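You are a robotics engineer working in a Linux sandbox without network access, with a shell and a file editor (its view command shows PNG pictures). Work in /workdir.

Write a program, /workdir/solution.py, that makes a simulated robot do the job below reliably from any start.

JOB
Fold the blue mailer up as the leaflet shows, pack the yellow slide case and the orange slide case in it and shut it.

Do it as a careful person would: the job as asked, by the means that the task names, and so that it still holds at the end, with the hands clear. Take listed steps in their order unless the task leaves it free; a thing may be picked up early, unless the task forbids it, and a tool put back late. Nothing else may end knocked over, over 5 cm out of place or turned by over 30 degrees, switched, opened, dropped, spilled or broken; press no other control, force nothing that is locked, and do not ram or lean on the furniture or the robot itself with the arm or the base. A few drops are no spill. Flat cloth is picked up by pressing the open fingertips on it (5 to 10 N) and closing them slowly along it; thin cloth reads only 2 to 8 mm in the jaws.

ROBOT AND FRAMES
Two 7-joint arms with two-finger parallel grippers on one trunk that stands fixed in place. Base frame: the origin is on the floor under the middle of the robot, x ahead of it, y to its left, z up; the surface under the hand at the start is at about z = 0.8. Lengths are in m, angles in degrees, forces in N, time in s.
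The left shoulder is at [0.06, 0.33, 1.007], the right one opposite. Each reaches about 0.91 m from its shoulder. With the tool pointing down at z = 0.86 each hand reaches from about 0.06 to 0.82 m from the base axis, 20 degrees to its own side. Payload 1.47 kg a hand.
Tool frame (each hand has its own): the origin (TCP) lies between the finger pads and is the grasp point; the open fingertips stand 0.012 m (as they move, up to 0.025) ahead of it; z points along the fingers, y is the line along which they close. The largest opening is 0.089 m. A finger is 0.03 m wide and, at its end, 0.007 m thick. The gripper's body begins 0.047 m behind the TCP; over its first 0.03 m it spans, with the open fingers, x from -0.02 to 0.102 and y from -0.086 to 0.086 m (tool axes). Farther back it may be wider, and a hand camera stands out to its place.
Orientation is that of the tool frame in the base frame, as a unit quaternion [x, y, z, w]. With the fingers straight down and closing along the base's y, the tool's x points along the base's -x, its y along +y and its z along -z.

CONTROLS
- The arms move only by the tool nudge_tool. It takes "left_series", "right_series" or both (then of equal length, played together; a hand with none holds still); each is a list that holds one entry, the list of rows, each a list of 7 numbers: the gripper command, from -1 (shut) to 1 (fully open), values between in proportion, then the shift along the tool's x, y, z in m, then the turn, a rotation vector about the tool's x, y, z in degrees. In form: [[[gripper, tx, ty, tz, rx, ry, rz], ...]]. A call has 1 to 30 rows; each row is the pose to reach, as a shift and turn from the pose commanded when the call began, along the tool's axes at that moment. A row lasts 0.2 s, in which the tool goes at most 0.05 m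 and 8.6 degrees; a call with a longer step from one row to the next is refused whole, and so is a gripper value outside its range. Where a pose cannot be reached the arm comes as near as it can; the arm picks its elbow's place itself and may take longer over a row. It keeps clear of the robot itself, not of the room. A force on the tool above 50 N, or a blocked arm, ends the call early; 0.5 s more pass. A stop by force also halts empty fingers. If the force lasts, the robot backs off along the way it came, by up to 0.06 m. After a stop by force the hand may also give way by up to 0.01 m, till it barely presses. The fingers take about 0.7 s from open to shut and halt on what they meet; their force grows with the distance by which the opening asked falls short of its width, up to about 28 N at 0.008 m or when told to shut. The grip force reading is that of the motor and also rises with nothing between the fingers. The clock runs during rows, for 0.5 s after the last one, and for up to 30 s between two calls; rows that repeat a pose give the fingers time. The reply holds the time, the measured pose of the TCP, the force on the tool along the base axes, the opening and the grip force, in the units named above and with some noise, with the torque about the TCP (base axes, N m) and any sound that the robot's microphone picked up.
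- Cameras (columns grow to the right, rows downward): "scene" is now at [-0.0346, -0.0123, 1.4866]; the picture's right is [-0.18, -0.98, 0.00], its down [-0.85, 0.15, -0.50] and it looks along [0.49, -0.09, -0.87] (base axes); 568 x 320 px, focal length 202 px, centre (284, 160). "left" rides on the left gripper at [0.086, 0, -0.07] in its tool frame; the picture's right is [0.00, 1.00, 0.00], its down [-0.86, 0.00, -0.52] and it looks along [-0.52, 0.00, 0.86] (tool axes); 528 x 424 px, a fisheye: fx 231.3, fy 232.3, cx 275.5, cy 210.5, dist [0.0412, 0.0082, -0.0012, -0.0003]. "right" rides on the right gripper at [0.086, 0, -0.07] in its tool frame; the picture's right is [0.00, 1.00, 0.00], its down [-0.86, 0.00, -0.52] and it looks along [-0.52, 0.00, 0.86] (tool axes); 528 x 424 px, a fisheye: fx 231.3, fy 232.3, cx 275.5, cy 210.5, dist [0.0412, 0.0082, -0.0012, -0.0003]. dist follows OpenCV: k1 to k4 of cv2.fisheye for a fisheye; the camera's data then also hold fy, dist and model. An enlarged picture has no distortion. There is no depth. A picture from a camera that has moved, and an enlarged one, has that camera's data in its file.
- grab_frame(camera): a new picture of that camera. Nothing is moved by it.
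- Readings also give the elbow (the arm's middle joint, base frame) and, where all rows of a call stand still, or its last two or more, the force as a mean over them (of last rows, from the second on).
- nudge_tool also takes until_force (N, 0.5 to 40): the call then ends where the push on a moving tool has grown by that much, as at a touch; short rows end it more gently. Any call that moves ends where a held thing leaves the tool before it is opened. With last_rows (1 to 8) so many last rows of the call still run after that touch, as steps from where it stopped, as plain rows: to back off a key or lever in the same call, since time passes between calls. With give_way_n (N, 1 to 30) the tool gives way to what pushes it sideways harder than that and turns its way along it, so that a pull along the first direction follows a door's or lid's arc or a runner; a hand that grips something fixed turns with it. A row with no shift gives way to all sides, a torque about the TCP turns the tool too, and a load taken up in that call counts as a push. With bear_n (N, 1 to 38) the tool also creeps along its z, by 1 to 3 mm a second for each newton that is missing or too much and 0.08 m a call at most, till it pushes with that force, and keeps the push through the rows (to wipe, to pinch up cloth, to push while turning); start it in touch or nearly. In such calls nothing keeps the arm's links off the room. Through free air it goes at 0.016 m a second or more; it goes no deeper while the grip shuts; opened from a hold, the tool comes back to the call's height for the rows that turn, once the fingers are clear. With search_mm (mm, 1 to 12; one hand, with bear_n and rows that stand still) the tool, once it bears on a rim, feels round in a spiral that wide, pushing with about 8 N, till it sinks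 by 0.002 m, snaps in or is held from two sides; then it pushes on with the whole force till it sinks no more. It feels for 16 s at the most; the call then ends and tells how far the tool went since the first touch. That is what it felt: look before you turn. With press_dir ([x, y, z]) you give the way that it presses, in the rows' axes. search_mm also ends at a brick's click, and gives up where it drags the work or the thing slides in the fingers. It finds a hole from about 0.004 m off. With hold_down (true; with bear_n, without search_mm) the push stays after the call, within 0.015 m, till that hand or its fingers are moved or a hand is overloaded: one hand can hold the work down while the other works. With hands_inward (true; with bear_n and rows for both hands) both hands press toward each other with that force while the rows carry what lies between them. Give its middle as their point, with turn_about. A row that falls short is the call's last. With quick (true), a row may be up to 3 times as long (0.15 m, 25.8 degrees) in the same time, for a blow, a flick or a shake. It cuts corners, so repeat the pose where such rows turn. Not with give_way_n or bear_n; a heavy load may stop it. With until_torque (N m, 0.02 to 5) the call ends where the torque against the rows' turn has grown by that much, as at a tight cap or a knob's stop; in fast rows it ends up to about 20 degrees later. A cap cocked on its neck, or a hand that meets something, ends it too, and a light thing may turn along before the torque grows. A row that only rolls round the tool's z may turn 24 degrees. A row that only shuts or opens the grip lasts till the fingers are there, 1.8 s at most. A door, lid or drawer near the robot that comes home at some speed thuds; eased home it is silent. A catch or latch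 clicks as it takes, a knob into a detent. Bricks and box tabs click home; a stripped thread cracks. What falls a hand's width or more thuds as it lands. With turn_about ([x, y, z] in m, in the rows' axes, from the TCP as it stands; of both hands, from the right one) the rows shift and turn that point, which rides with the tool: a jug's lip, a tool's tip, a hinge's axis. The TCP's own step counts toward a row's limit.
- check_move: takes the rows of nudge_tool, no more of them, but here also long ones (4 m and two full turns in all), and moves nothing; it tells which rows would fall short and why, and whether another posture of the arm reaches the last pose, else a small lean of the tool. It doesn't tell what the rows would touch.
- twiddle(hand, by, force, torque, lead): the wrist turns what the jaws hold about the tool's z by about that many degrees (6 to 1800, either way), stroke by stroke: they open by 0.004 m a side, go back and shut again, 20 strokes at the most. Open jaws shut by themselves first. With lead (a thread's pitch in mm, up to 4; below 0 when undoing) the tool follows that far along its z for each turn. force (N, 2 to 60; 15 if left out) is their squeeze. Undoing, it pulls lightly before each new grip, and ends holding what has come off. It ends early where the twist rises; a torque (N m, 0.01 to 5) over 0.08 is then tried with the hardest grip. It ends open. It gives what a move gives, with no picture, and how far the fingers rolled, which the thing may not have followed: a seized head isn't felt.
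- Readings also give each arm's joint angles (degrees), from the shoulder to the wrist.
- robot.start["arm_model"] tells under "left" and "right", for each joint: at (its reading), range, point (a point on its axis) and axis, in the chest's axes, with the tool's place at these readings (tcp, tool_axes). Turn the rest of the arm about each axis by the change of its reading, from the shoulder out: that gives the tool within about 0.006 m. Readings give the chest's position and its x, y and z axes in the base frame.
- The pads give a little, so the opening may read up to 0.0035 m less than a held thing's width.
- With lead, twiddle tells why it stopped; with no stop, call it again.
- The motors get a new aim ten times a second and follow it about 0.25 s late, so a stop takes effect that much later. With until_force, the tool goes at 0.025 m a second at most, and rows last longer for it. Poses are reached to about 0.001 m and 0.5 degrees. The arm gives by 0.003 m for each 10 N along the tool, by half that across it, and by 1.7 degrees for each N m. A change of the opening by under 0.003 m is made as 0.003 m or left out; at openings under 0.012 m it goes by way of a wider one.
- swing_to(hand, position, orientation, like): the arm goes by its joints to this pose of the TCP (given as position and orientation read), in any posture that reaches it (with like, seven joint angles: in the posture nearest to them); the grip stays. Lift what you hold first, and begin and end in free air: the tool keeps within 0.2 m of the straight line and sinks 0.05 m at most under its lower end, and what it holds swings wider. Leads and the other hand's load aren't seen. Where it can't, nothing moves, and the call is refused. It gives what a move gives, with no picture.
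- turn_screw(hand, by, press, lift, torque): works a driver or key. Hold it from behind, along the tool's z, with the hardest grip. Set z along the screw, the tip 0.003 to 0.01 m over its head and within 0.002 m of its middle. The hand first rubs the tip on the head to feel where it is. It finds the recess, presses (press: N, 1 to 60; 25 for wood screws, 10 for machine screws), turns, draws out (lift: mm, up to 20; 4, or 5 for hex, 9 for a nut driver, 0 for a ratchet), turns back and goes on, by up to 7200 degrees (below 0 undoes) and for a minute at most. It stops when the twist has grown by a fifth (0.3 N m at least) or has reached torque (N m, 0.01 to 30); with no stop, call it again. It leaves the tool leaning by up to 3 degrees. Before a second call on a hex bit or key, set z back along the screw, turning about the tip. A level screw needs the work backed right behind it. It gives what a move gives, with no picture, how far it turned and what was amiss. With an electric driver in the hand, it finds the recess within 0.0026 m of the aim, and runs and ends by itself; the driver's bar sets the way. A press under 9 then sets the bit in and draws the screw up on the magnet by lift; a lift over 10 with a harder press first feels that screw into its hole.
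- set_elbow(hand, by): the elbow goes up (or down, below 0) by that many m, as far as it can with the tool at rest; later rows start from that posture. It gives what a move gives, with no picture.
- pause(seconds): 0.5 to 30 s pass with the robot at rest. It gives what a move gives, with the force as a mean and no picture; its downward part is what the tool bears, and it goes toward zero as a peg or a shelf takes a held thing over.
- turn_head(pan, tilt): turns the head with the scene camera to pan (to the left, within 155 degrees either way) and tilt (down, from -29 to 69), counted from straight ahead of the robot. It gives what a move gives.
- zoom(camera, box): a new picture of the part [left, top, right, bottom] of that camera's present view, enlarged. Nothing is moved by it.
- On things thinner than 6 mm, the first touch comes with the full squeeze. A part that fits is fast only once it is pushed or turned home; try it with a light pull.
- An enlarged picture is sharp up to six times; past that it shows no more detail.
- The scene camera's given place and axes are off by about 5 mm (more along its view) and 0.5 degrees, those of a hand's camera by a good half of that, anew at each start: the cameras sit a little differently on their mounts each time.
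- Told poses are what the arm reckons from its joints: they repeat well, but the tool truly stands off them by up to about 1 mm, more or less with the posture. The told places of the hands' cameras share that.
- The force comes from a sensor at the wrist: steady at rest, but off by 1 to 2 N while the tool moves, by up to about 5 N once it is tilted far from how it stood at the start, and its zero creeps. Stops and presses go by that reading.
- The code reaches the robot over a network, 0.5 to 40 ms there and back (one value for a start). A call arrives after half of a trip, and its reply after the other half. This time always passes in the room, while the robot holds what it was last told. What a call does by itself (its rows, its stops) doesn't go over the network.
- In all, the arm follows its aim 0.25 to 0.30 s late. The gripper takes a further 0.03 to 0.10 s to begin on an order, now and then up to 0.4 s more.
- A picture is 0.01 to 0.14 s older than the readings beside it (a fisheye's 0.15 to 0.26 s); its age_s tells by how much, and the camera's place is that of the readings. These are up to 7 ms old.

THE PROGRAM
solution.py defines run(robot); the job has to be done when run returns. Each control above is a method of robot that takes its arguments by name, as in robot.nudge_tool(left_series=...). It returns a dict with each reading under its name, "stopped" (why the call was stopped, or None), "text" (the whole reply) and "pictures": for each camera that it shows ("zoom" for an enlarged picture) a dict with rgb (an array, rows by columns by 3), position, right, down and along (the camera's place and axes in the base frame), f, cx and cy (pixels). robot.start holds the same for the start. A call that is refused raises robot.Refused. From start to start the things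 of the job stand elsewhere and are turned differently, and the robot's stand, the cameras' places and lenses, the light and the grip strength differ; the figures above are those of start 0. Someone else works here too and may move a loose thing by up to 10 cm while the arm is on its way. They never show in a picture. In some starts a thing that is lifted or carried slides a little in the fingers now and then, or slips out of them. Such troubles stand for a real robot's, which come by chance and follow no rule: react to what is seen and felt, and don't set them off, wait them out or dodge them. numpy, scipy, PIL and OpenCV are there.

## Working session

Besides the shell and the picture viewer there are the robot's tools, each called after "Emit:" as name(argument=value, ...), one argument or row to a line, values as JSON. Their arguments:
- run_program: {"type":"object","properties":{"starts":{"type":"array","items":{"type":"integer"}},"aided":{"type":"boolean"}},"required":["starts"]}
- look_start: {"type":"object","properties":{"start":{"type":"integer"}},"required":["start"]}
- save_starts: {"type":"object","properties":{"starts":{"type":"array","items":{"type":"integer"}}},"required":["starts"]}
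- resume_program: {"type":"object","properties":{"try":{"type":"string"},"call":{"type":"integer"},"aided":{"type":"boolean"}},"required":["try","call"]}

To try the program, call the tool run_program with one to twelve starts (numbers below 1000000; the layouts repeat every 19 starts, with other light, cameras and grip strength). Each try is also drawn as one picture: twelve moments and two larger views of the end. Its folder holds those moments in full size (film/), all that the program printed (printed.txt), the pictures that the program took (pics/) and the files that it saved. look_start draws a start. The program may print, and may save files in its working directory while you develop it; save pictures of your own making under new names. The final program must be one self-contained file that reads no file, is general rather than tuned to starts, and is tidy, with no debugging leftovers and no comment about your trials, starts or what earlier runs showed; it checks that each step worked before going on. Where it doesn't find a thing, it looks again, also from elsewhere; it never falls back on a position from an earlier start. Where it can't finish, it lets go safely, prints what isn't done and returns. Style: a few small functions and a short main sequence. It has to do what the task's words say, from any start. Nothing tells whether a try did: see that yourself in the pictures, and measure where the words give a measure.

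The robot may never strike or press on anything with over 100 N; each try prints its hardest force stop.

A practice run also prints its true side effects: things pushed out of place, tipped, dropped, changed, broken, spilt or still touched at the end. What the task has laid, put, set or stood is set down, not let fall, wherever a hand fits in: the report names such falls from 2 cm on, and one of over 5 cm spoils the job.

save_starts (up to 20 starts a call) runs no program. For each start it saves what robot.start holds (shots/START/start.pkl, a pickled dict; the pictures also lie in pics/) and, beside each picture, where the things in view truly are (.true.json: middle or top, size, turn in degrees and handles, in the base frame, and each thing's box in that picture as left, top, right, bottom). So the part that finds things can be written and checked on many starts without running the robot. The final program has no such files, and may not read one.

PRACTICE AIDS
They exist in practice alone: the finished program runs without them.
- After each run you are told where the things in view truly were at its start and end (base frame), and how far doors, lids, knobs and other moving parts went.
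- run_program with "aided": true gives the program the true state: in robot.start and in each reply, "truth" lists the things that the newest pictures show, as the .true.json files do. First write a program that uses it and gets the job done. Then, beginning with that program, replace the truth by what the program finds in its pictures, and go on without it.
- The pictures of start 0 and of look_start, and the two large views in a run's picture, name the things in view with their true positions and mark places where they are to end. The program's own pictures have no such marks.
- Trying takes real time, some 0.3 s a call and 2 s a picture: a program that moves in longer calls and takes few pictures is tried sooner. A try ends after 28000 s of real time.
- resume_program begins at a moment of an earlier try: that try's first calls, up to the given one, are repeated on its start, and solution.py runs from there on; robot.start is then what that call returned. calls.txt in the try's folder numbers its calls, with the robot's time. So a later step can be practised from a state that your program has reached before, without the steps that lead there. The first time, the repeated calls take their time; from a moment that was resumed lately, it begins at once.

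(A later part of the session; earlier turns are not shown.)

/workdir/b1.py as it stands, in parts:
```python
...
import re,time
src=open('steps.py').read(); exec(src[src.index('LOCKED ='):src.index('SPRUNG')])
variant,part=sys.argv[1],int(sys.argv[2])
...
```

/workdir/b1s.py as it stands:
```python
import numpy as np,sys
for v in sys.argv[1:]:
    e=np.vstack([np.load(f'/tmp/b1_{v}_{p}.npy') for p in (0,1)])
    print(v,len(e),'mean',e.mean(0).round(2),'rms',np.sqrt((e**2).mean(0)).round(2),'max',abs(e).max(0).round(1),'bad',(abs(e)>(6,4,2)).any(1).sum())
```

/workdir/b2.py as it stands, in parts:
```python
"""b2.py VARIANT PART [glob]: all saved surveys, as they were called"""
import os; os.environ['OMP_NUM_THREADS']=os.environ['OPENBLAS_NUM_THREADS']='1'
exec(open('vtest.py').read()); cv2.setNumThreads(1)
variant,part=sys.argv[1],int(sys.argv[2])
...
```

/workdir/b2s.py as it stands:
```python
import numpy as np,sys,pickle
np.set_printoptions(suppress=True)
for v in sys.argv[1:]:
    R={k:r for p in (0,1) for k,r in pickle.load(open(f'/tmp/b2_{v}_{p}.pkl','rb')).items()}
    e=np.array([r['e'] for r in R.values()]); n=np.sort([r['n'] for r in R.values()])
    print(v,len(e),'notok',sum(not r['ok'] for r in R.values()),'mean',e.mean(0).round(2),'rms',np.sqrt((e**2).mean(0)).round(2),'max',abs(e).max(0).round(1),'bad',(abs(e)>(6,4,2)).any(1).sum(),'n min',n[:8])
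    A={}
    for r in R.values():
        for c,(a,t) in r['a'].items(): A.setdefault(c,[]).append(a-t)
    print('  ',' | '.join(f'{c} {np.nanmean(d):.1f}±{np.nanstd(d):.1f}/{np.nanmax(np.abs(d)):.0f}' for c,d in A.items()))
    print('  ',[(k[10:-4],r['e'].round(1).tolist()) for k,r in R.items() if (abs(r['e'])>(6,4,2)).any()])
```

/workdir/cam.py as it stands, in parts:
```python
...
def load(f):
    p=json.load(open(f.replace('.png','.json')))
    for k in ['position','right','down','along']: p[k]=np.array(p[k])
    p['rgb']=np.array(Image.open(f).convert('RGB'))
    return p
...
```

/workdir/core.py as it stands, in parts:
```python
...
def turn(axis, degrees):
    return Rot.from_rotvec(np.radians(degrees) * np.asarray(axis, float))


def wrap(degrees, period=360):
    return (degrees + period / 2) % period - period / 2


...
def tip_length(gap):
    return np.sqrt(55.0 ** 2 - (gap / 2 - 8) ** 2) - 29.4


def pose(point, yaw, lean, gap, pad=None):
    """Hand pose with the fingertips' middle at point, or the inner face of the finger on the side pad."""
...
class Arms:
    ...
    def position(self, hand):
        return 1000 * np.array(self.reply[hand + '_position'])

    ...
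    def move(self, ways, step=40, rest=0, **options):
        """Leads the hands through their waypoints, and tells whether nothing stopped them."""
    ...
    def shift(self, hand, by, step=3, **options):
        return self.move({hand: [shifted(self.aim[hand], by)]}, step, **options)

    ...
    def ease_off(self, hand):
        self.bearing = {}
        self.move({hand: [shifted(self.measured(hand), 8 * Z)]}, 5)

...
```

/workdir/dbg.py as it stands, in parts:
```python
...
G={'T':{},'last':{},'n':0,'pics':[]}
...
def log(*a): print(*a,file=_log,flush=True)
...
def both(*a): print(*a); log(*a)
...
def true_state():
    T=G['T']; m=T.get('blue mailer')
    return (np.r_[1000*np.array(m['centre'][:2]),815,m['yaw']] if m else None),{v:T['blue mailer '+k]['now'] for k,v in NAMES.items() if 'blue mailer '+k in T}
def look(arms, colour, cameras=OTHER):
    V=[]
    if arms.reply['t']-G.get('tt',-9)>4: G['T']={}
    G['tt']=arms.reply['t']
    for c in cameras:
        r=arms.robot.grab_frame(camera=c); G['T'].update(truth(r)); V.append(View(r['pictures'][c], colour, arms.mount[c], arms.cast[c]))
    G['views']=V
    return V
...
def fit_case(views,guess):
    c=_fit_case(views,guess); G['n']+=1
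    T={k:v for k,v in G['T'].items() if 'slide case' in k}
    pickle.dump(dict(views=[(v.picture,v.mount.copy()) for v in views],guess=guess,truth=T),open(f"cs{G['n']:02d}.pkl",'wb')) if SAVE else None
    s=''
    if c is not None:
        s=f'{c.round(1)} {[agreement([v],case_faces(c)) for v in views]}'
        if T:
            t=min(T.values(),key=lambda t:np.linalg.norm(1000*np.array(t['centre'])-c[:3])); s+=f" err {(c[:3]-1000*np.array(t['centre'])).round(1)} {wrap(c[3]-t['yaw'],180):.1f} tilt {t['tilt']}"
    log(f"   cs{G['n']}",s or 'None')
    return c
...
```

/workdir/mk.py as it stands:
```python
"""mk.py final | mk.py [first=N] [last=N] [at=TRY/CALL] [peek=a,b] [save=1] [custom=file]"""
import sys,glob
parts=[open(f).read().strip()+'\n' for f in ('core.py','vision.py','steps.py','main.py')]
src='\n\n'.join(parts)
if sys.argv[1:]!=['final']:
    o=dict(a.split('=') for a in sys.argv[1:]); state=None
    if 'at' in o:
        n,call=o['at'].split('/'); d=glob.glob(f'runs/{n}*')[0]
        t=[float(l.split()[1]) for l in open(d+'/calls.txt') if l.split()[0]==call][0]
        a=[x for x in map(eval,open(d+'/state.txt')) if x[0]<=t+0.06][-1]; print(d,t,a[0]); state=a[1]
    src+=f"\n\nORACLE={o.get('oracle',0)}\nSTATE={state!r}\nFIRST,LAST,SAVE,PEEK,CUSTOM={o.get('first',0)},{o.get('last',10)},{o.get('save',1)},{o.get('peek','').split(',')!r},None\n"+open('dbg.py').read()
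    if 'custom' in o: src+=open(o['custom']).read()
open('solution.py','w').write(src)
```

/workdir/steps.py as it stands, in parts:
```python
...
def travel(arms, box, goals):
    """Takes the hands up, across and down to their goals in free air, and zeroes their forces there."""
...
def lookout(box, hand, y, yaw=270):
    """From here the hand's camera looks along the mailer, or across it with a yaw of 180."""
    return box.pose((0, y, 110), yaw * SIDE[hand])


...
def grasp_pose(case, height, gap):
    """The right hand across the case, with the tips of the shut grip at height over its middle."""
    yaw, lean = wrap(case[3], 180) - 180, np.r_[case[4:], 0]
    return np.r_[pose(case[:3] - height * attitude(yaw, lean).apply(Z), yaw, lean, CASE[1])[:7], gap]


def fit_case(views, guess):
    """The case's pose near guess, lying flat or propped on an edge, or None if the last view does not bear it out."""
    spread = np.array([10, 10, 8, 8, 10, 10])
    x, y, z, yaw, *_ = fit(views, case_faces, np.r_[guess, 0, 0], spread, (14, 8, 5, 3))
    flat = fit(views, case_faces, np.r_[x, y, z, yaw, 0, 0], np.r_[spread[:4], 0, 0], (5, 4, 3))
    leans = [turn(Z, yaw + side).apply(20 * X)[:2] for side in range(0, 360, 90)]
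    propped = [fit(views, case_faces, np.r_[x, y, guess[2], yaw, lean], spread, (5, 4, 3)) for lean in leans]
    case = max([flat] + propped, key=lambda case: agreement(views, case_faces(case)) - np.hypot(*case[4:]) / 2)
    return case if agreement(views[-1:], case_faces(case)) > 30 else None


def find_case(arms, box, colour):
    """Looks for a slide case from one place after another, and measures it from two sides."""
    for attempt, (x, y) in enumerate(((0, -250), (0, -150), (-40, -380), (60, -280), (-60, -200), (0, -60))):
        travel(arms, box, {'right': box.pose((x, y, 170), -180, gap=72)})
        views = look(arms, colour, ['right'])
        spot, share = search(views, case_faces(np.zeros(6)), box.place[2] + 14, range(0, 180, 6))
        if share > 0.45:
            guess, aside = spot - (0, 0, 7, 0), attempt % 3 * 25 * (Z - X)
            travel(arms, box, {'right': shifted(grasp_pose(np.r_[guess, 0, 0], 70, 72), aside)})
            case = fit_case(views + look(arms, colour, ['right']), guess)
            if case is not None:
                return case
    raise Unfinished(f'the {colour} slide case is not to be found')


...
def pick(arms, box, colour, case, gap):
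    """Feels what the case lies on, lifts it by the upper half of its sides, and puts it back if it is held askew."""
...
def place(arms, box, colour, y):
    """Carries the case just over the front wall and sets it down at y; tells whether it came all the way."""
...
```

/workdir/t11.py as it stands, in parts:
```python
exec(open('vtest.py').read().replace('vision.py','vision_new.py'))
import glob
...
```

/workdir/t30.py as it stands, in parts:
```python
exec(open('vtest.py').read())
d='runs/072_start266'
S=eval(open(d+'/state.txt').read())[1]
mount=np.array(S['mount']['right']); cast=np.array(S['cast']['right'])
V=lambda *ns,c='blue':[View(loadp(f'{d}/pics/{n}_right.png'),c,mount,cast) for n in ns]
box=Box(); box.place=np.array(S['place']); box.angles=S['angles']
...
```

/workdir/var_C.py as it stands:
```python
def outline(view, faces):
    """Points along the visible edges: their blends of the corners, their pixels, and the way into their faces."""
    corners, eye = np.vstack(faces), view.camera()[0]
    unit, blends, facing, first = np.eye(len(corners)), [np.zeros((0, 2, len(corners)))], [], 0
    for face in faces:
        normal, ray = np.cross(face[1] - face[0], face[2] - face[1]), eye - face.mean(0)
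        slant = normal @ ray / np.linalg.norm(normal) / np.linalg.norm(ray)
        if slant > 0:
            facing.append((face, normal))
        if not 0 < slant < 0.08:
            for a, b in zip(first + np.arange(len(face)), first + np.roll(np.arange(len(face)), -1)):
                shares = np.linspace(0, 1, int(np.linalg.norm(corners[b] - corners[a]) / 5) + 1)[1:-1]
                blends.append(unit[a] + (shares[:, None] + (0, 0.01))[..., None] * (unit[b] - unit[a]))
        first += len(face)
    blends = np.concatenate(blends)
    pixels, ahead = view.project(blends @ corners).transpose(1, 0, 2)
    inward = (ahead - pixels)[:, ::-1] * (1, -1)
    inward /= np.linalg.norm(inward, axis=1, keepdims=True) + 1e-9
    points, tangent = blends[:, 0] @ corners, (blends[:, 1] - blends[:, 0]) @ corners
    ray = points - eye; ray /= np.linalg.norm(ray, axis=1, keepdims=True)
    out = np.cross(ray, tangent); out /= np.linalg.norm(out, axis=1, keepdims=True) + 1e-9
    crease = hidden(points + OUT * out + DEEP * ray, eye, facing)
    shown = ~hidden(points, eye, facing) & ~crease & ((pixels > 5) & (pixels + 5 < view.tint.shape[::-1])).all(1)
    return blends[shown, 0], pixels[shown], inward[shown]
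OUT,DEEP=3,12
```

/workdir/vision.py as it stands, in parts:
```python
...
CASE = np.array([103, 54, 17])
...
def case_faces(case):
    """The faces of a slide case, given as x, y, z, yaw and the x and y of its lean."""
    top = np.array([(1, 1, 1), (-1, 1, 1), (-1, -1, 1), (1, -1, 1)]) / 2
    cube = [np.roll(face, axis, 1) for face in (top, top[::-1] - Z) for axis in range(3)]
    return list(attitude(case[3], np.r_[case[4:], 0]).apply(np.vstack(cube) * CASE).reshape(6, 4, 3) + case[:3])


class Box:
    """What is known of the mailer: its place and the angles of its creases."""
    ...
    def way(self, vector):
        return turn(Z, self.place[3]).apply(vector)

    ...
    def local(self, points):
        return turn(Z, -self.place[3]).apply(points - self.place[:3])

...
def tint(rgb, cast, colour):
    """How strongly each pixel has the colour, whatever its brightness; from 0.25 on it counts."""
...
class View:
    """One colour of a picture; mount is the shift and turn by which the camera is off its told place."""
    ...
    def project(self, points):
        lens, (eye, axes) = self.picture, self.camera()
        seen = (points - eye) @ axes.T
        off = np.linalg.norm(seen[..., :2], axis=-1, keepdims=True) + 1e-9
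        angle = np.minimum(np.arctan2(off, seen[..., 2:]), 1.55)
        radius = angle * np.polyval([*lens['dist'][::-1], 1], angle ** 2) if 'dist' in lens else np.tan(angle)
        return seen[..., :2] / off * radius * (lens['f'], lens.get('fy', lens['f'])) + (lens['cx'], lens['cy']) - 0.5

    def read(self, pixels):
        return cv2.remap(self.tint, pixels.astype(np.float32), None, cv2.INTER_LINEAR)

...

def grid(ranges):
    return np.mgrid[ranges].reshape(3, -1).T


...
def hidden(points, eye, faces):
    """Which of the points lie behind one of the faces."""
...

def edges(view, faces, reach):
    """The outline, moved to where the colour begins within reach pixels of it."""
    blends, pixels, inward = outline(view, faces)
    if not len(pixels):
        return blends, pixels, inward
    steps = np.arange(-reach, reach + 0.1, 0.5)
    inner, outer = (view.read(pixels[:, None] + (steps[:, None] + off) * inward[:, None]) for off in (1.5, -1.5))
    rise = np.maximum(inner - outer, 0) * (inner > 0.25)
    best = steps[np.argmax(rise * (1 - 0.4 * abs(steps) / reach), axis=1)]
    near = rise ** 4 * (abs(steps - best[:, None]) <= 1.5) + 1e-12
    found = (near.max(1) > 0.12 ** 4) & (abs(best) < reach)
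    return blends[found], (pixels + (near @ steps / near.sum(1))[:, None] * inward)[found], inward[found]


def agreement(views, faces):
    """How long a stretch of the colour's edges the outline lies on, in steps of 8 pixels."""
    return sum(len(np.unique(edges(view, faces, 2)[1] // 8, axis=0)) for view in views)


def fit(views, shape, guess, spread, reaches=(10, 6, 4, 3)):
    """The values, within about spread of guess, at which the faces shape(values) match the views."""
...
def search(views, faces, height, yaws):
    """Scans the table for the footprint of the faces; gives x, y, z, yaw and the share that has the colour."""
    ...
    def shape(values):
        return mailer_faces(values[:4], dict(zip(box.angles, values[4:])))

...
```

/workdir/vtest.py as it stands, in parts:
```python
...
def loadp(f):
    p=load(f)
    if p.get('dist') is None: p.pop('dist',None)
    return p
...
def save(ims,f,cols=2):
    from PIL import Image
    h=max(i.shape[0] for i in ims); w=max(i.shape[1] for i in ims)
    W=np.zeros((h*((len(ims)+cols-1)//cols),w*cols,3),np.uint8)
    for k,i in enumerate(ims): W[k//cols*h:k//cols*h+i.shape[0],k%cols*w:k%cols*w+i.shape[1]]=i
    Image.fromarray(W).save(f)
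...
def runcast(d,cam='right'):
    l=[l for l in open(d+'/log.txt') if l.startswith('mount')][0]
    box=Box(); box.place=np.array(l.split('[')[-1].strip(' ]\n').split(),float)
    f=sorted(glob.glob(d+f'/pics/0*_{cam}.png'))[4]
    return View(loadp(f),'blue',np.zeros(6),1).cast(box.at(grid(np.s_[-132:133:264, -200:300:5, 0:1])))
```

View /workdir/m1.png

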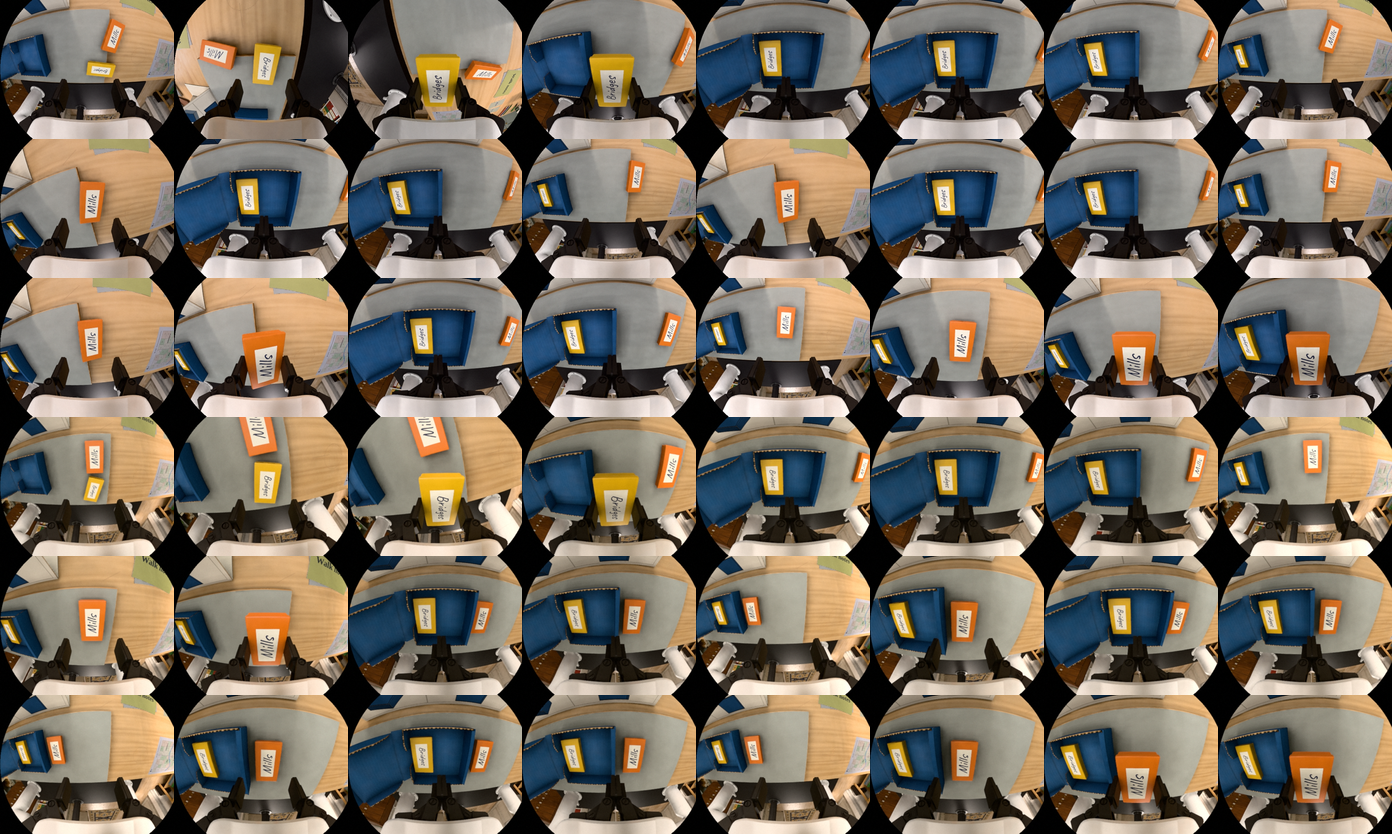

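View /workdir/m2.png

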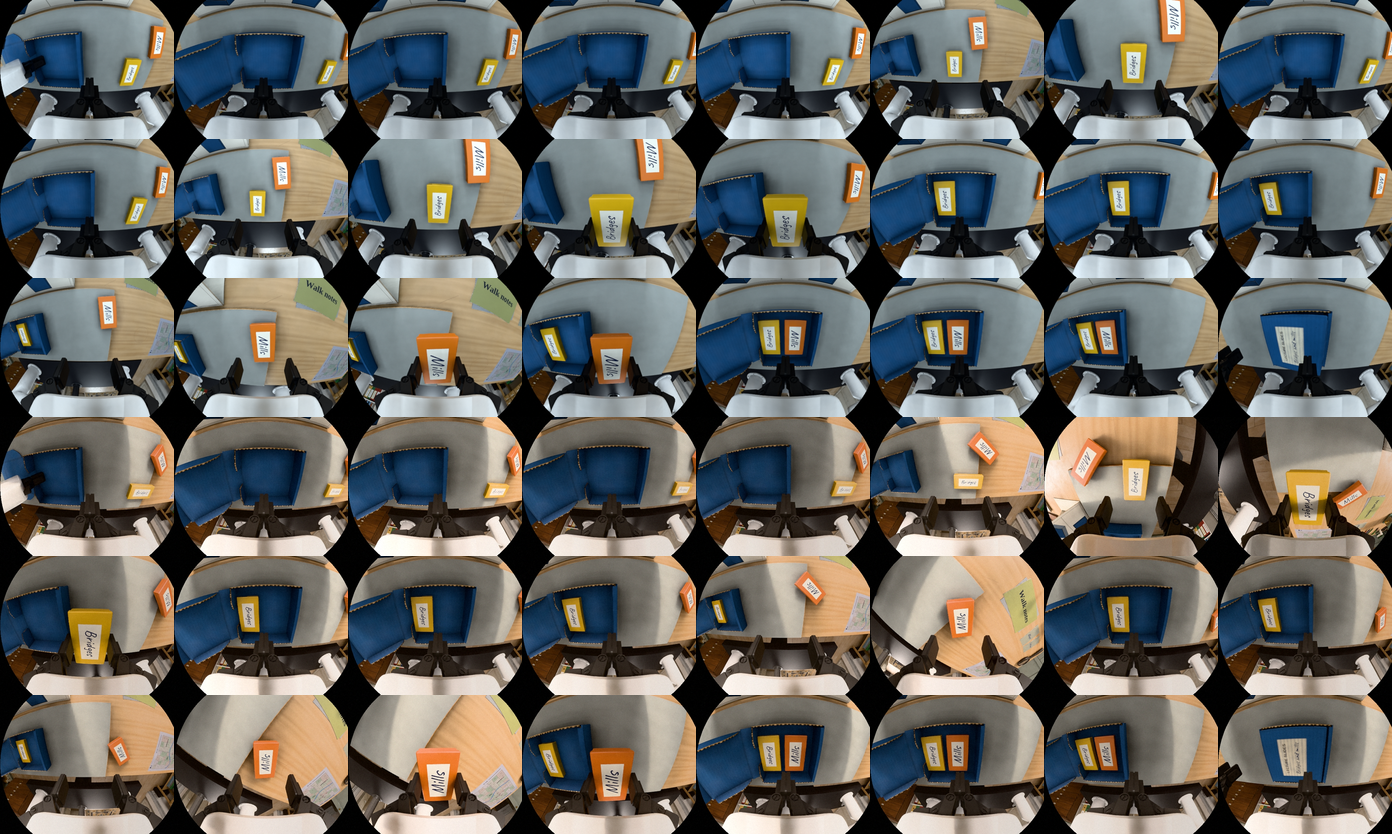

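```bash
cd /workdir
python - <<'E'
s=open('vision.py').read()
old=s[s.index("    blends = np.concatenate(blends)\n"):s.index("def edges(")]
new='''    blends = np.concatenate(blends)
    points, further = (blends @ corners).transpose(1, 0, 2)
    pixels, ray = view.project(points), normed(points - eye)
    inward = normed((view.project(further) - pixels)[:, ::-1] * (1, -1))
    crease = hidden(points + 3 * normed(np.cross(ray, further - points)) + 12 * ray, eye, facing)
    shown = ~hidden(points, eye, facing) & ~crease & ((pixels > 5) & (pixels + 5 < view.tint.shape[::-1])).all(1)
    return blends[shown, 0], pixels[shown], inward[shown]


'''
s=s.replace(old,new).replace('''def outline(view, faces):
    """Points along the visible edges: their blends of the corners, their pixels, and the way into their faces."""''','''def outline(view, faces):
    """Points along the visible edges, creases aside: their blends of the corners, their pixels, and the way inward."""''')
s=s.replace('''def grid(ranges):''','''def normed(vectors):
    return vectors / (np.linalg.norm(vectors, axis=1, keepdims=True) + 1e-9)


def grid(ranges):''')
open('vision_new.py','w').write(s)
E
grep -n "pack the\|shut the" runs/064_start78/log.txt; sed -n '/== pack the orange/,/== shut/p' runs/064_start78/log.txt; awk '$2>620 && $2<650' runs/064_start78/calls.txt; cat /tmp/b2.txt; ls /tmp/b2_*
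```

```text
152:== pack the yellow slide case 572.8 [-42  11  15 123  38  73 -47] [35 28 15 84 -7 70 51]
167:== pack the orange slide case 627.5 [-42  11  15 123  38  73 -47] [44 36 10 69 -6 74 54]
181:== shut the lid 671.0 [-42  11  15 123  38  73 -47] [46 36  7 70 -4 74 52]
== pack the orange slide case 627.5 [-42  11  15 123  38  73 -47] [44 36 10 69 -6 74 54]
   sv23 t=634 [190, 124] [-2.1  2.2 -0.7]   6.0s
   cs24 [ 536.8 -159.5  824.2   50.7   -3.8   -9.7] [44, 43] err [-0.2  0.5  3.2] 0.7 tilt 12
    649.1 pick r e=-0.4,0.6,-0.8 F=0.1,0.2,-0.1 g=72.1/0 
    652.1 pick r e=0.0,0.0,0.0 F=0.0,0.2,1.1 g=72.4/0 STOP stopped in row 13 (right hand): the force on the tool changed by as much as was asked; the commanded pose now lies on the row's line, as far along as the tool got[[-1.9, 0.5, 1.1], [0.4, 0.0, 1.2]]
    653.3 pick r e=-0.5,-0.3,-0.3 F=-0.1,-0.2,-0.2 g=72.1/0 
    655.1 pick r e=-0.3,-0.3,0.1 F=0.1,-0.1,0.0 g=55.5/28 
    657.0 pick r e=-1.1,-0.1,0.2 F=0.1,0.1,-0.9 g=55.5/28 
    660.4 place r e=-1.1,-0.8,-0.7 F=0.1,0.0,-0.6 g=55.5/28 
    662.3 place r e=-0.8,-0.7,-0.5 F=0.2,0.3,-0.8 g=55.5/28 
    665.7 place r e=0.0,0.0,0.0 F=0.1,0.1,0.0 g=55.2/27 STOP stopped in row 13 (right hand): the force on the tool changed by as much as was asked; the commanded pose now lies on the row's line, as far along as the tool got[[-1.6, 0.4, 0.9], [0.5, -0.1, 0.1]]
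    667.3 open_grip r e=-1.1,-0.1,0.3 F=0.2,0.1,0.0 g=59.6/0 
    668.4 place r e=-0.5,-0.7,0.3 F=0.2,0.2,-0.2 g=59.6/0 
   cs25 [472.9 141.1 830.5   0.5   0.    0. ] [43] err [0.9 1.1 3.5] 0.5 tilt 0
== shut the lid 671.0 [-42  11  15 123  38  73 -47] [46 36  7 70 -4 74 52]
289 620.6 s nudge_tool
290 622.0 s nudge_tool
291 623.6 s nudge_tool
292 624.8 s nudge_tool
293 626.3 s nudge_tool
294 627.5 s nudge_tool
295 627.5 s grab_frame
296 629.2 s nudge_tool
297 630.4 s nudge_tool
298 630.5 s grab_frame
299 632.6 s nudge_tool
300 633.8 s nudge_tool
301 633.8 s grab_frame
302 642.0 s nudge_tool
303 643.2 s nudge_tool
304 643.2 s grab_frame
305 645.6 s nudge_tool
306 647.0 s nudge_tool
307 647.0 s grab_frame
308 649.1 s nudge_toolls: cannot access '/tmp/b2_*': No such file or directory
```

```bash
cd /workdir; awk '$2>655 && $2<663' runs/064_start78/calls.txt; cat > exp.py <<'E'

def state(arms,box,tag,colour='orange'):
    travel(arms, box, {'right': lookout(box,'right',-60,180)})
    G['T']={}; V=look(arms,colour,['right']); T=G['T']; t=T.get(colour+' slide case'); p,a=true_state()
    b=Box(); b.place=np.r_[p[:2],814.5,p[3]]
    both(tag,'box',p[[0,1,3]].round(),'case',b.local(1000*np.array(t['centre'])).round(),'yaw',round(wrap(t['yaw']-p[3],180)),'tilt',t['tilt'])
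    G['n']+=1; pickle.dump(dict(views=[(v.picture,v.mount.copy()) for v in V],truth=T),open(f"st{G['n']:02d}.pkl",'wb'))
    box.place=b.place
    return np.r_[1000*np.array(t['centre']),t['yaw'],0,0],t['tilt']
def drop(arms,box,y):
    at=lambda y,g:np.r_[box.pose((0, y, 74), -180, gap=CASE[1])[:7], g]
    arms.move({'right':[at(y,47)]},25); arms.move({'right':[at(y,66)]},rest=3)
def slide(arms,box,case,by):
    travel(arms, box, {'right': pose(case[:3]+45*Z, box.place[3]-270, 0*Z, 40)})
    arms.shift('right',-50*Z,3,until_force=3)
    arms.shift('right',box.way(by),3,bear_n=6)
    arms.ease_off('right')
def e1(arms,box):
    drop(arms,box,-60); case,tilt=state(arms,box,'dropped')
    slide(arms,box,case,15*X); case,tilt=state(arms,box,'slid x')
    slide(arms,box,case,15*Y); case,tilt=state(arms,box,'slid y')
    slide(arms,box,case,-15*X); case,tilt=state(arms,box,'slid -x')
CUSTOM=[('e1',e1)]
E
python mk.py at=064_start78/314 custom=exp.py
```

```text
311 655.1 s nudge_tool
312 657.0 s nudge_tool
313 657.1 s grab_frame
314 660.4 s nudge_tool
315 660.4 s grab_frame
316 662.3 s nudge_tool
runs/064_start78 660.4 660.4
```

Emit:
resume_program(
  try="064_start78",
  call=314,
  aided=true,
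)

```text
start 78: the program ran to its end; ended at 711 s after 29 calls; force stops 0; side effects: slide mailer lid is still touched; orange slide case was dropped, not set down; orange slide case was let fall 5 cm into its place; picture: runs/073_start78/film.png
truly, at the start (base frame, m): blue mailer middle [0.473, 0.166, 0.816], turned 0.0 degrees; yellow slide case middle [0.421, -0.11, 0.824], turned -92.0 degrees; blue mailer inside top [0.473, 0.168, 0.818], turned 0.0 degrees; orange slide case middle [0.537, -0.156, 0.822], turned 51.0 degrees; blue mailer inner wall middle [0.474, 0.016, 0.816], turned to 0.0 degrees (shut 90.0, open 0.0); blue mailer left front ear middle [0.374, 0.064, 0.816], turned to -0.0 degrees (shut 90.0, open 0.0); blue mailer left side middle [0.374, 0.166, 0.816], turned to 0.0 degrees (shut 90.0, open 0.0); blue mailer wall top middle [0.474, 0.041, 0.816], turned to 0.0 degrees (shut 90.0, open 0.0); blue mailer left back ear middle [0.373, 0.264, 0.816], turned to 0.0 degrees (shut 90.0, open 0.0); blue mailer front wall middle [0.473, 0.067, 0.816], turned to -0.0 degrees (shut 90.0, open 0.0); packing board middle [0.473, 0.193, 0.807], turned -90.0 degrees; blue mailer back wall middle [0.472, 0.266, 0.816], turned to -0.0 degrees (shut 90.0, open 0.0); blue mailer left lid wing middle [0.383, 0.362, 0.816], turned to 0.0 degrees (shut 90.0, open 0.0); blue mailer right front ear middle [0.573, 0.065, 0.816], turned to -0.0 degrees (shut 90.0, open 0.0); blue mailer lid middle [0.472, 0.36, 0.816], turned to 0.0 degrees (shut 90.0, open 0.0); blue mailer right side middle [0.572, 0.167, 0.816], turned to 0.0 degrees (shut 90.0, open 0.0)
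truly, at the end (base frame, m): blue mailer middle [0.473, 0.174, 0.816], turned 1.0 degrees; yellow slide case middle [0.473, 0.22, 0.827], turned -179.0 degrees; blue mailer inside top [0.473, 0.175, 0.818], turned 1.0 degrees; orange slide case middle [0.472, 0.166, 0.836], turned 1.0 degrees; blue mailer lid middle [0.471, 0.331, 0.901], turned to 4.7 degrees (shut 90.0, open 0.0); blue mailer lid flap middle [0.47, 0.378, 0.972], turned to 45.2 degrees (shut 90.0, open 0.0); blue mailer wall top middle [0.474, 0.1, 0.862], turned to 80.8 degrees (shut 90.0, open 0.0); blue mailer right lid wing middle [0.539, 0.321, 0.914], turned to 102.2 degrees (shut 90.0, open 0.0); blue mailer left lid wing middle [0.402, 0.319, 0.914], turned to 101.3 degrees (shut 90.0, open 0.0); blue mailer inner wall middle [0.474, 0.104, 0.84], turned to 98.2 degrees (shut 90.0, open 0.0); blue mailer front wall middle [0.474, 0.097, 0.839], turned to 89.4 degrees (shut 90.0, open 0.0); blue mailer right front ear middle [0.523, 0.101, 0.84], turned to 89.6 degrees (shut 90.0, open 0.0); blue mailer left front ear middle [0.426, 0.1, 0.84], turned to 89.6 degrees (shut 90.0, open 0.0); blue mailer back wall middle [0.472, 0.267, 0.832], turned to 43.4 degrees (shut 90.0, open 0.0); blue mailer right side middle [0.55, 0.175, 0.839], turned to 88.7 degrees (shut 90.0, open 0.0); blue mailer left side middle [0.396, 0.173, 0.839], turned to 88.7 degrees (shut 90.0, open 0.0)
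truly, parts that move: blue mailer inner wall turns from 90 (shut) to 0 (open) degrees: 0 at the start, 0 to 111.8 on the way, 98.2 at the end; blue mailer left front ear turns from 90 (shut) to 0 (open) degrees: -0 at the start, -26.5 to 147.4 on the way, 89.6 at the end; blue mailer left side turns from 90 (shut) to 0 (open) degrees: 0 at the start, 0 to 145.7 on the way, 88.7 at the end; blue mailer wall top turns from 90 (shut) to 0 (open) degrees: 0 at the start, 0 to 98.4 on the way, 80.8 at the end; blue mailer left back ear turns from 90 (shut) to 0 (open) degrees: 0 at the start, -26.4 to 149 on the way, 85.3 at the end; blue mailer front wall turns from 90 (shut) to 0 (open) degrees: -0 at the start, -0 to 90.6 on the way, 89.4 at the end; blue mailer back wall turns from 90 (shut) to 0 (open) degrees: -0 at the start, -0.1 to 85.9 on the way, 43.4 at the end; blue mailer left lid wing turns from 90 (shut) to 0 (open) degrees: 0 at the start, 0 to 171.2 on the way, 101.3 at the end
dropped box [472. 164.   1.] case [ -3. -10.  22.] yaw -1 tilt 160
slid x box [472. 163.   1.] case [12. -9. 22.] yaw -1 tilt 161
slid y box [473. 174.   1.] case [12. -7. 22.] yaw 0 tilt 160
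slid -x box [473. 174.   1.] case [-1. -8. 22.] yaw 0 tilt 160
all done 711.1
```

```bash
cd /workdir
cat > exp.py <<'E'

def state(arms,box,tag,colour='orange',save=True):
    V=[]; G['T']={}
    for p in (lookout(box,'right',0,180),lookout(box,'right',-70,180),box.pose((0,-250,170),-180,gap=72),box.pose((0,-150,170),-180,gap=72))[(0 if save else 1):(4 if save else 2)]:
        travel(arms, box, {'right': p}); V+=look(arms,colour,['right'])
        if len(V)==(2 if save else 1): T=dict(G['T']); p0,a=true_state()
    t=T.get(colour+' slide case'); p=p0
    b=Box(); b.place=np.r_[p[:2],814.5,p[3]]; c=1000*np.array(t['centre'])
    both(tag,'box',p[[0,1,3]].round(),'case',b.local(c).round(),'yaw',round(wrap(t['yaw']-p[3],180)),'tilt',t['tilt'])
    if save:
        travel(arms, box, {'right': grasp_pose(np.r_[c[:2],822,t['yaw'],0,0],90,72)}); V+=look(arms,colour,['right'])
        G['n']+=1; pickle.dump(dict(views=[(v.picture,v.mount.copy()) for v in V],truth=T,place=b.place),open(f"st{G['n']:02d}.pkl",'wb'))
    box.place=b.place
    return np.r_[c,t['yaw'],0,0],t['tilt']
def drop(arms,box,y):
    at=lambda y,g:np.r_[box.pose((0, y, 74), -180, gap=CASE[1])[:7], g]
    arms.move({'right':[at(y,47)]},25); arms.move({'right':[at(y,66)]},rest=3)
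def slide(arms,box,case,to):
    travel(arms, box, {'right': pose(np.r_[case[:2],box.place[2]+80], box.place[3]-270, 0*Z, 40)})
    arms.shift('right',-70*Z,3,until_force=3)
    arms.shift('right',np.r_[(box.at(to)-case[:3])[:2],0],3,bear_n=6)
    log('tips z',arms.position('right')[2]-tip_length(40)-box.place[2])
    arms.ease_off('right')
def e1(arms,box):
    for y in DROPS:
        drop(arms,box,y); case,tilt=state(arms,box,f'dropped at {y}')
        inside=box.local(case[:3])[1]>-70
        for _ in range(3):
            slide(arms,box,case,(0,-24,0) if inside else (0,-165,0)); case,tilt=state(arms,box,'  slid',save=False)
            if abs(wrap(tilt,180))<4: break
        if inside: break
        travel(arms, box, {'right': grasp_pose(case,70,72)})
        if not pick(arms,box,'orange',case,72): both('pick failed'); break
DROPS=(-110,-98,-88,-80,-74,-68)
CUSTOM=[('e1',e1)]
E
python mk.py at=064_start78/314 custom=exp.py; cat /tmp/b2.txt
```

```text
runs/064_start78 660.4 660.4
0 298 notok 0 mean [-0.19  0.29 -0.01] rms [1.3  1.3  0.36] max [6.2 4.5 1.4] bad 3 n min [55.  56.  56.  57.5 57.5 58.  58.  60. ]
   near side 0.4±0.5/1 | far side 0.5±0.3/1 | near back ear -0.5±0.2/1 | far back ear -1.1±0.5/2 | near front ear -0.1±0.5/1 | far front ear -0.7±0.7/1 | front wall -1.3±2.4/10 | inner wall 2.7±1.9/7 | far wing 1.0±0.6/2 | near wing 1.1±0.4/2 | tuck 3.1±0.3/4 | back wall 3.1±1.2/5 | lid 0.7±3.5/9
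   [('tart76/sv27', [1.4, 4.5, 0.5]), ('tart76/sv30', [2.0, 4.5, 0.7]), ('tart90/sv33', [-6.2, 2.6, -0.2])]
C 298 notok 0 mean [-0.22 -0.02 -0.02] rms [1.32 1.09 0.36] max [6.1 4.1 1.4] bad 2 n min [52.  53.  54.  55.5 56.  56.  56.  56. ]
   near side 0.3±0.5/1 | far side 0.5±0.3/1 | near back ear -1.1±0.3/2 | far back ear -1.8±0.4/3 | near front ear -0.7±0.3/1 | far front ear -1.3±0.4/2 | front wall 0.1±1.9/8 | inner wall 2.8±1.7/6 | far wing 0.9±0.6/2 | near wing 1.1±0.4/2 | tuck 3.2±0.2/4 | back wall 2.5±1.2/4 | lid -1.0±2.7/5
   [('tart90/sv33', [-6.1, 0.2, -0.3]), ('tart93/sv06', [1.1, -4.1, 0.0])]
```

Emit:
resume_program(
  try="064_start78",
  call=314,
  aided=true,
)

```text
start 78: the program ran to its end; ended at 942 s after 190 calls; force stops 0; side effects: slide mailer flap is still touched; orange slide case was dropped, not set down; orange slide case was let fall 6 cm into its place; picture: runs/074_start78/film.png
truly, at the start (base frame, m): blue mailer middle [0.473, 0.166, 0.816], turned 0.0 degrees; yellow slide case middle [0.421, -0.11, 0.824], turned -92.0 degrees; blue mailer inside top [0.473, 0.168, 0.818], turned 0.0 degrees; orange slide case middle [0.537, -0.156, 0.822], turned 51.0 degrees; blue mailer inner wall middle [0.474, 0.016, 0.816], turned to 0.0 degrees (shut 90.0, open 0.0); blue mailer left front ear middle [0.374, 0.064, 0.816], turned to -0.0 degrees (shut 90.0, open 0.0); blue mailer left side middle [0.374, 0.166, 0.816], turned to 0.0 degrees (shut 90.0, open 0.0); blue mailer wall top middle [0.474, 0.041, 0.816], turned to 0.0 degrees (shut 90.0, open 0.0); blue mailer left back ear middle [0.373, 0.264, 0.816], turned to 0.0 degrees (shut 90.0, open 0.0); blue mailer front wall middle [0.473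, 0.067, 0.816], turned to -0.0 degrees (shut 90.0, open 0.0); packing board middle [0.473, 0.193, 0.807], turned -90.0 degrees; blue mailer back wall middle [0.472, 0.266, 0.816], turned to -0.0 degrees (shut 90.0, open 0.0); blue mailer left lid wing middle [0.383, 0.362, 0.816], turned to 0.0 degrees (shut 90.0, open 0.0); blue mailer right front ear middle [0.573, 0.065, 0.816], turned to -0.0 degrees (shut 90.0, open 0.0); blue mailer lid middle [0.472, 0.36, 0.816], turned to 0.0 degrees (shut 90.0, open 0.0); blue mailer right side middle [0.572, 0.167, 0.816], turned to 0.0 degrees (shut 90.0, open 0.0)
truly, at the end (base frame, m): blue mailer middle [0.472, 0.163, 0.816], turned 1.0 degrees; yellow slide case middle [0.471, 0.207, 0.827], turned 180.0 degrees; blue mailer inside top [0.472, 0.165, 0.818], turned 1.0 degrees; orange slide case middle [0.473, 0.14, 0.827], turned 0.0 degrees; blue mailer lid middle [0.47, 0.325, 0.896], turned to 4.2 degrees (shut 90.0, open 0.0); blue mailer lid flap middle [0.469, 0.376, 0.964], turned to 45.1 degrees (shut 90.0, open 0.0); blue mailer wall top middle [0.473, 0.09, 0.862], turned to 81.1 degrees (shut 90.0, open 0.0); blue mailer right lid wing middle [0.539, 0.317, 0.91], turned to 102.2 degrees (shut 90.0, open 0.0); blue mailer left lid wing middle [0.401, 0.315, 0.91], turned to 101.3 degrees (shut 90.0, open 0.0); blue mailer inner wall middle [0.473, 0.094, 0.84], turned to 97.9 degrees (shut 90.0, open 0.0); blue mailer front wall middle [0.473, 0.086, 0.839], turned to 89.4 degrees (shut 90.0, open 0.0); blue mailer back wall middle [0.471, 0.257, 0.831], turned to 40.3 degrees (shut 90.0, open 0.0); blue mailer left side middle [0.395, 0.162, 0.839], turned to 88.7 degrees (shut 90.0, open 0.0); blue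 mailer right side middle [0.549, 0.164, 0.839], turned to 88.7 degrees (shut 90.0, open 0.0); blue mailer right back ear middle [0.523, 0.24, 0.839], turned to 84.4 degrees (shut 90.0, open 0.0); blue mailer left back ear middle [0.42, 0.238, 0.839], turned to 85.2 degrees (shut 90.0, open 0.0)
truly, parts that move: blue mailer inner wall turns from 90 (shut) to 0 (open) degrees: 0 at the start, 0 to 98.2 on the way, 97.9 at the end; blue mailer left front ear turns from 90 (shut) to 0 (open) degrees: -0 at the start, -0 to -0 on the way, -0 at the end; blue mailer left side turns from 90 (shut) to 0 (open) degrees: 0 at the start, 0 to 88.7 on the way, 88.7 at the end; blue mailer wall top turns from 90 (shut) to 0 (open) degrees: 0 at the start, 0 to 81.1 on the way, 81.1 at the end; blue mailer left back ear turns from 90 (shut) to 0 (open) degrees: 0 at the start, 0 to 85.3 on the way, 85.2 at the end; blue mailer front wall turns from 90 (shut) to 0 (open) degrees: -0 at the start, -0 to 89.4 on the way, 89.4 at the end; blue mailer back wall turns from 90 (shut) to 0 (open) degrees: -0 at the start, -0 to 40.4 on the way, 40.3 at the end; blue mailer left lid wing turns from 90 (shut) to 0 (open) degrees: 0 at the start, 0 to 101.3 on the way, 101.3 at the end
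dropped at -110 box [472. 163.   1.] case [  -4. -111.   10.] yaw -5 tilt 0
  slid box [472. 163.   1.] case [  -1. -164.   10.] yaw -5 tilt 0
dropped at -98 box [472. 164.   1.] case [   1. -103.   28.] yaw 0 tilt 50
  slid box [472. 164.   1.] case [  -1. -173.   10.] yaw -1 tilt 0
dropped at -88 box [472. 164.   1.] case [  -2. -143.   10.] yaw -1 tilt 180
  slid box [472. 164.   1.] case [   0. -164.   10.] yaw -2 tilt 180
dropped at -80 box [472. 163.   1.] case [  -0. -132.   10.] yaw 2 tilt 0
  slid box [472. 163.   1.] case [   0. -165.   10.] yaw 2 tilt 0
dropped at -74 box [472. 163.   1.] case [   1. -140.   10.] yaw 2 tilt 180
  slid box [472. 163.   1.] case [   0. -164.   10.] yaw 2 tilt 180
dropped at -68 box [472. 163.   1.] case [ -0. -11.  12.] yaw -1 tilt 0
  slid box [472. 163.   1.] case [  1. -23.  12.] yaw -1 tilt 0
all done 941.6
```

```bash
cd /workdir; cp vision_new.py vision.py
cat > t32.py <<'E'
import os; os.environ['OMP_NUM_THREADS']=os.environ['OPENBLAS_NUM_THREADS']='1'
exec(open('vtest.py').read()); np.set_printoptions(suppress=True)
src=open('steps.py').read(); exec(src[src.index('def fit_case'):src.index('def find_case')])
if os.path.exists('var_case.py'): exec(open('var_case.py').read())
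def show(tag,views,guess,t=None):
    c=fit_case(views,guess)
    print(tag,None if c is None else (c.round() if t is None else np.r_[c[:3]-1000*np.array(t['centre']),wrap(c[3]-t['yaw'],180),c[4:]].round(),[agreement([v],case_faces(c)) for v in views]),'' if t is None else f"tilt {t['tilt']}")
    return c
cast=runcast('runs/064_start78'); ims=[]
for f in sorted(glob.glob('runs/07[4-9]_start78/st*.pkl')):
    S=pickle.load(open(f,'rb')); t=S['truth']['orange slide case']; V=[View(p,'orange',m,cast) for p,m in S['views']]
    if len(V)<5: continue
    for k in (2,3):
        spot,share=search(V[k:k+1],case_faces(np.zeros(6)),814.5+14,range(0,180,6))
        c=show(f'{f[5:]} {k} {share:.2f}',[V[k],V[4]],spot-(0,0,7,0),t)
    box=Box(); box.place=S['place']
    if box.local(1000*np.array(t['centre']))[1]>-70:
        show('   placed 1',V[:1],np.r_[box.at((0,-24,12)),box.place[3]],t); show('   placed 2',V[1::-1],np.r_[box.at((0,-24,12)),box.place[3]],t)
d='runs/072_start266'; S=eval(open(d+'/state.txt').read())[1]
V=[View(loadp(f'{d}/pics/{n}_right.png'),'orange',np.array(S['mount']['right']),np.array(S['cast']['right'])) for n in (474,477,480)]
for y in (46,65):
    g=np.array([361,y-24,826.5,0])
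    show('266 one',V[:1],g); show('266 two',[V[2],V[0]],g)
E
cat > var_case.py <<'E'
def fit_case(views, guess):
    spread = np.array([10, 10, 8, 8, 10, 10])
    x, y, z, yaw, *_ = fit(views, case_faces, np.r_[guess, 0, 0], spread, (14, 8, 5, 3))
    cases = [fit(views, case_faces, np.r_[x, y, z, yaw, 0, 0], np.r_[spread[:4], 0, 0], (5, 4, 3))]
    for side, tilt in ((0, 20), (90, 20), (180, 20), (270, 20), (90, 48), (270, 48)):
        lean, height = turn(Z, yaw + side).apply(tilt * X)[:2], guess[2] + 0.6 * (tilt - 20)
        cases.append(fit(views, case_faces, np.r_[x, y, height, yaw, lean], spread, (tilt / 4, 4, 3)))
    if VERBOSE: print('      ',[(agreement(views, case_faces(c)),round(np.hypot(*c[4:]))) for c in cases])
    case = max(cases, key=lambda case: agreement(views, case_faces(case)) - min(10, np.hypot(*case[4:]) / 2))
    return case if agreement(views[-1:], case_faces(case)) > 30 else None
VERBOSE=1
E
python t32.py
```

```text
       [(76, 0), (75, 2), (71, 11), (73, 4), (73, 12), (70, 12), (73, 15)]
074_start78/st01.pkl 2 0.92 (array([ 2., -0.,  2.,  0.,  0.,  0.]), [32, 44]) tilt 0
       [(79, 0), (78, 2), (79, 1), (79, 4), (78, 3), (79, 1), (78, 5)]
074_start78/st01.pkl 3 0.93 (array([ 2., -0.,  2.,  0.,  0.,  0.]), [35, 44]) tilt 0
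       [(47, 0), (55, 29), (49, 32), (41, 21), (58, 32), (37, 48), (80, 52)]
074_start78/st02.pkl 2 0.71 (array([ -0.,  -1.,   1.,  -0.,   0., -52.]), [36, 44]) tilt 50
       [(53, 0), (59, 20), (52, 11), (61, 20), (57, 30), (48, 36), (84, 51)]
074_start78/st02.pkl 3 0.87 (array([  0.,  -0.,  -0.,  -1.,   1., -51.]), [38, 46]) tilt 50
       [(75, 0), (76, 10), (76, 5), (75, 7), (76, 10), (72, 12), (73, 15)]
074_start78/st03.pkl 2 0.98 (array([ 0.,  0., -1., -1.,  0.,  0.]), [32, 43]) tilt 180
       [(77, 0), (75, 4), (75, 4), (77, 0), (75, 4), (76, 5), (76, 4)]
074_start78/st03.pkl 3 0.93 (array([-0.,  0., -2., -1.,  0.,  0.]), [33, 44]) tilt 180
       [(80, 0), (79, 2), (75, 10), (76, 3), (75, 11), (77, 12), (76, 16)]
074_start78/st04.pkl 2 0.95 (array([ 1., -0.,  2.,  0.,  0.,  0.]), [35, 45]) tilt 0
       [(76, 0), (76, 1), (76, 0), (76, 4), (76, 2), (78, 1), (76, 5)]
074_start78/st04.pkl 3 0.95 (array([ 2., -0.,  4.,  0., -0.,  1.]), [34, 44]) tilt 0
       [(76, 0), (78, 2), (78, 2), (77, 7), (76, 10), (75, 10), (74, 16)]
074_start78/st05.pkl 2 0.93 (array([ 1.,  0., -0.,  0.,  2.,  1.]), [36, 42]) tilt 180
       [(76, 0), (76, 3), (76, 3), (76, 1), (76, 3), (77, 4), (75, 6)]
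074_start78/st05.pkl 3 0.92 (array([-1., -0., -2.,  0.,  0.,  0.]), [34, 42]) tilt 180
       [(67, 0), (62, 2), (62, 2), (61, 1), (62, 2), (48, 41), (62, 2)]
074_start78/st06.pkl 2 0.96 (array([-1.,  0.,  0., -0.,  0.,  0.]), [19, 48]) tilt 0
       [(64, 0), (63, 1), (63, 2), (63, 1), (63, 1), (72, 21), (63, 2)]
074_start78/st06.pkl 3 0.99 (array([-1.,  0.,  1., -0.,  0.,  0.]), [21, 43]) tilt 0
       [(41, 0), (39, 2), (39, 2), (42, 3), (39, 3), (35, 23), (39, 8)]
   placed 1 (array([-1.,  0.,  0.,  0.,  0.,  0.]), [41]) tilt 0
       [(83, 0), (80, 4), (80, 3), (80, 3), (80, 4), (70, 23), (80, 3)]
   placed 2 (array([-1.,  0.,  0.,  0.,  0.,  0.]), [42, 41]) tilt 0
       [(35, 0), (36, 1), (36, 22), (34, 10), (33, 20), (42, 52), (32, 44)]
266 one (array([355.,  20., 820.,  -1.,   1.,  -0.]), [36]) 
       [(53, 0), (53, 5), (44, 34), (47, 5), (45, 28), (80, 55), (43, 30)]
266 two (array([363.,  25., 844.,  -0.,   0.,  55.]), [39, 41]) 
       [(4, 0), (7, 19), (7, 19), (4, 20), (6, 24), (4, 48), (11, 54)]
266 one None 
       [(16, 0), (6, 15), (43, 46), (17, 29), (21, 18), (70, 54), (21, 48)]
266 two (array([359.,  25., 845.,  -1.,  -1.,  54.]), [33, 37]) 
```

```bash
cd /workdir; python - <<'E'
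import glob
from PIL import Image
runs=['067_start211','067_start213','067_start222','068_start229','068_start244','072_start272','072_start274','072_start279']
W=Image.new('RGB',(130*12,104*len(runs)))
for j,r in enumerate(runs):
    fs=sorted(glob.glob(f'runs/{r}/pics/*right.png'))[-23:-5]
    fs=[fs[i] for i in (2,3,4,6,7,8,9,10,11,13,14,15)]
    for i,f in enumerate(fs): W.paste(Image.open(f).convert('RGB').resize((130,104),Image.LANCZOS),(130*i,104*j))
W.save('m1.png')
E
```

```text
(no output)
```

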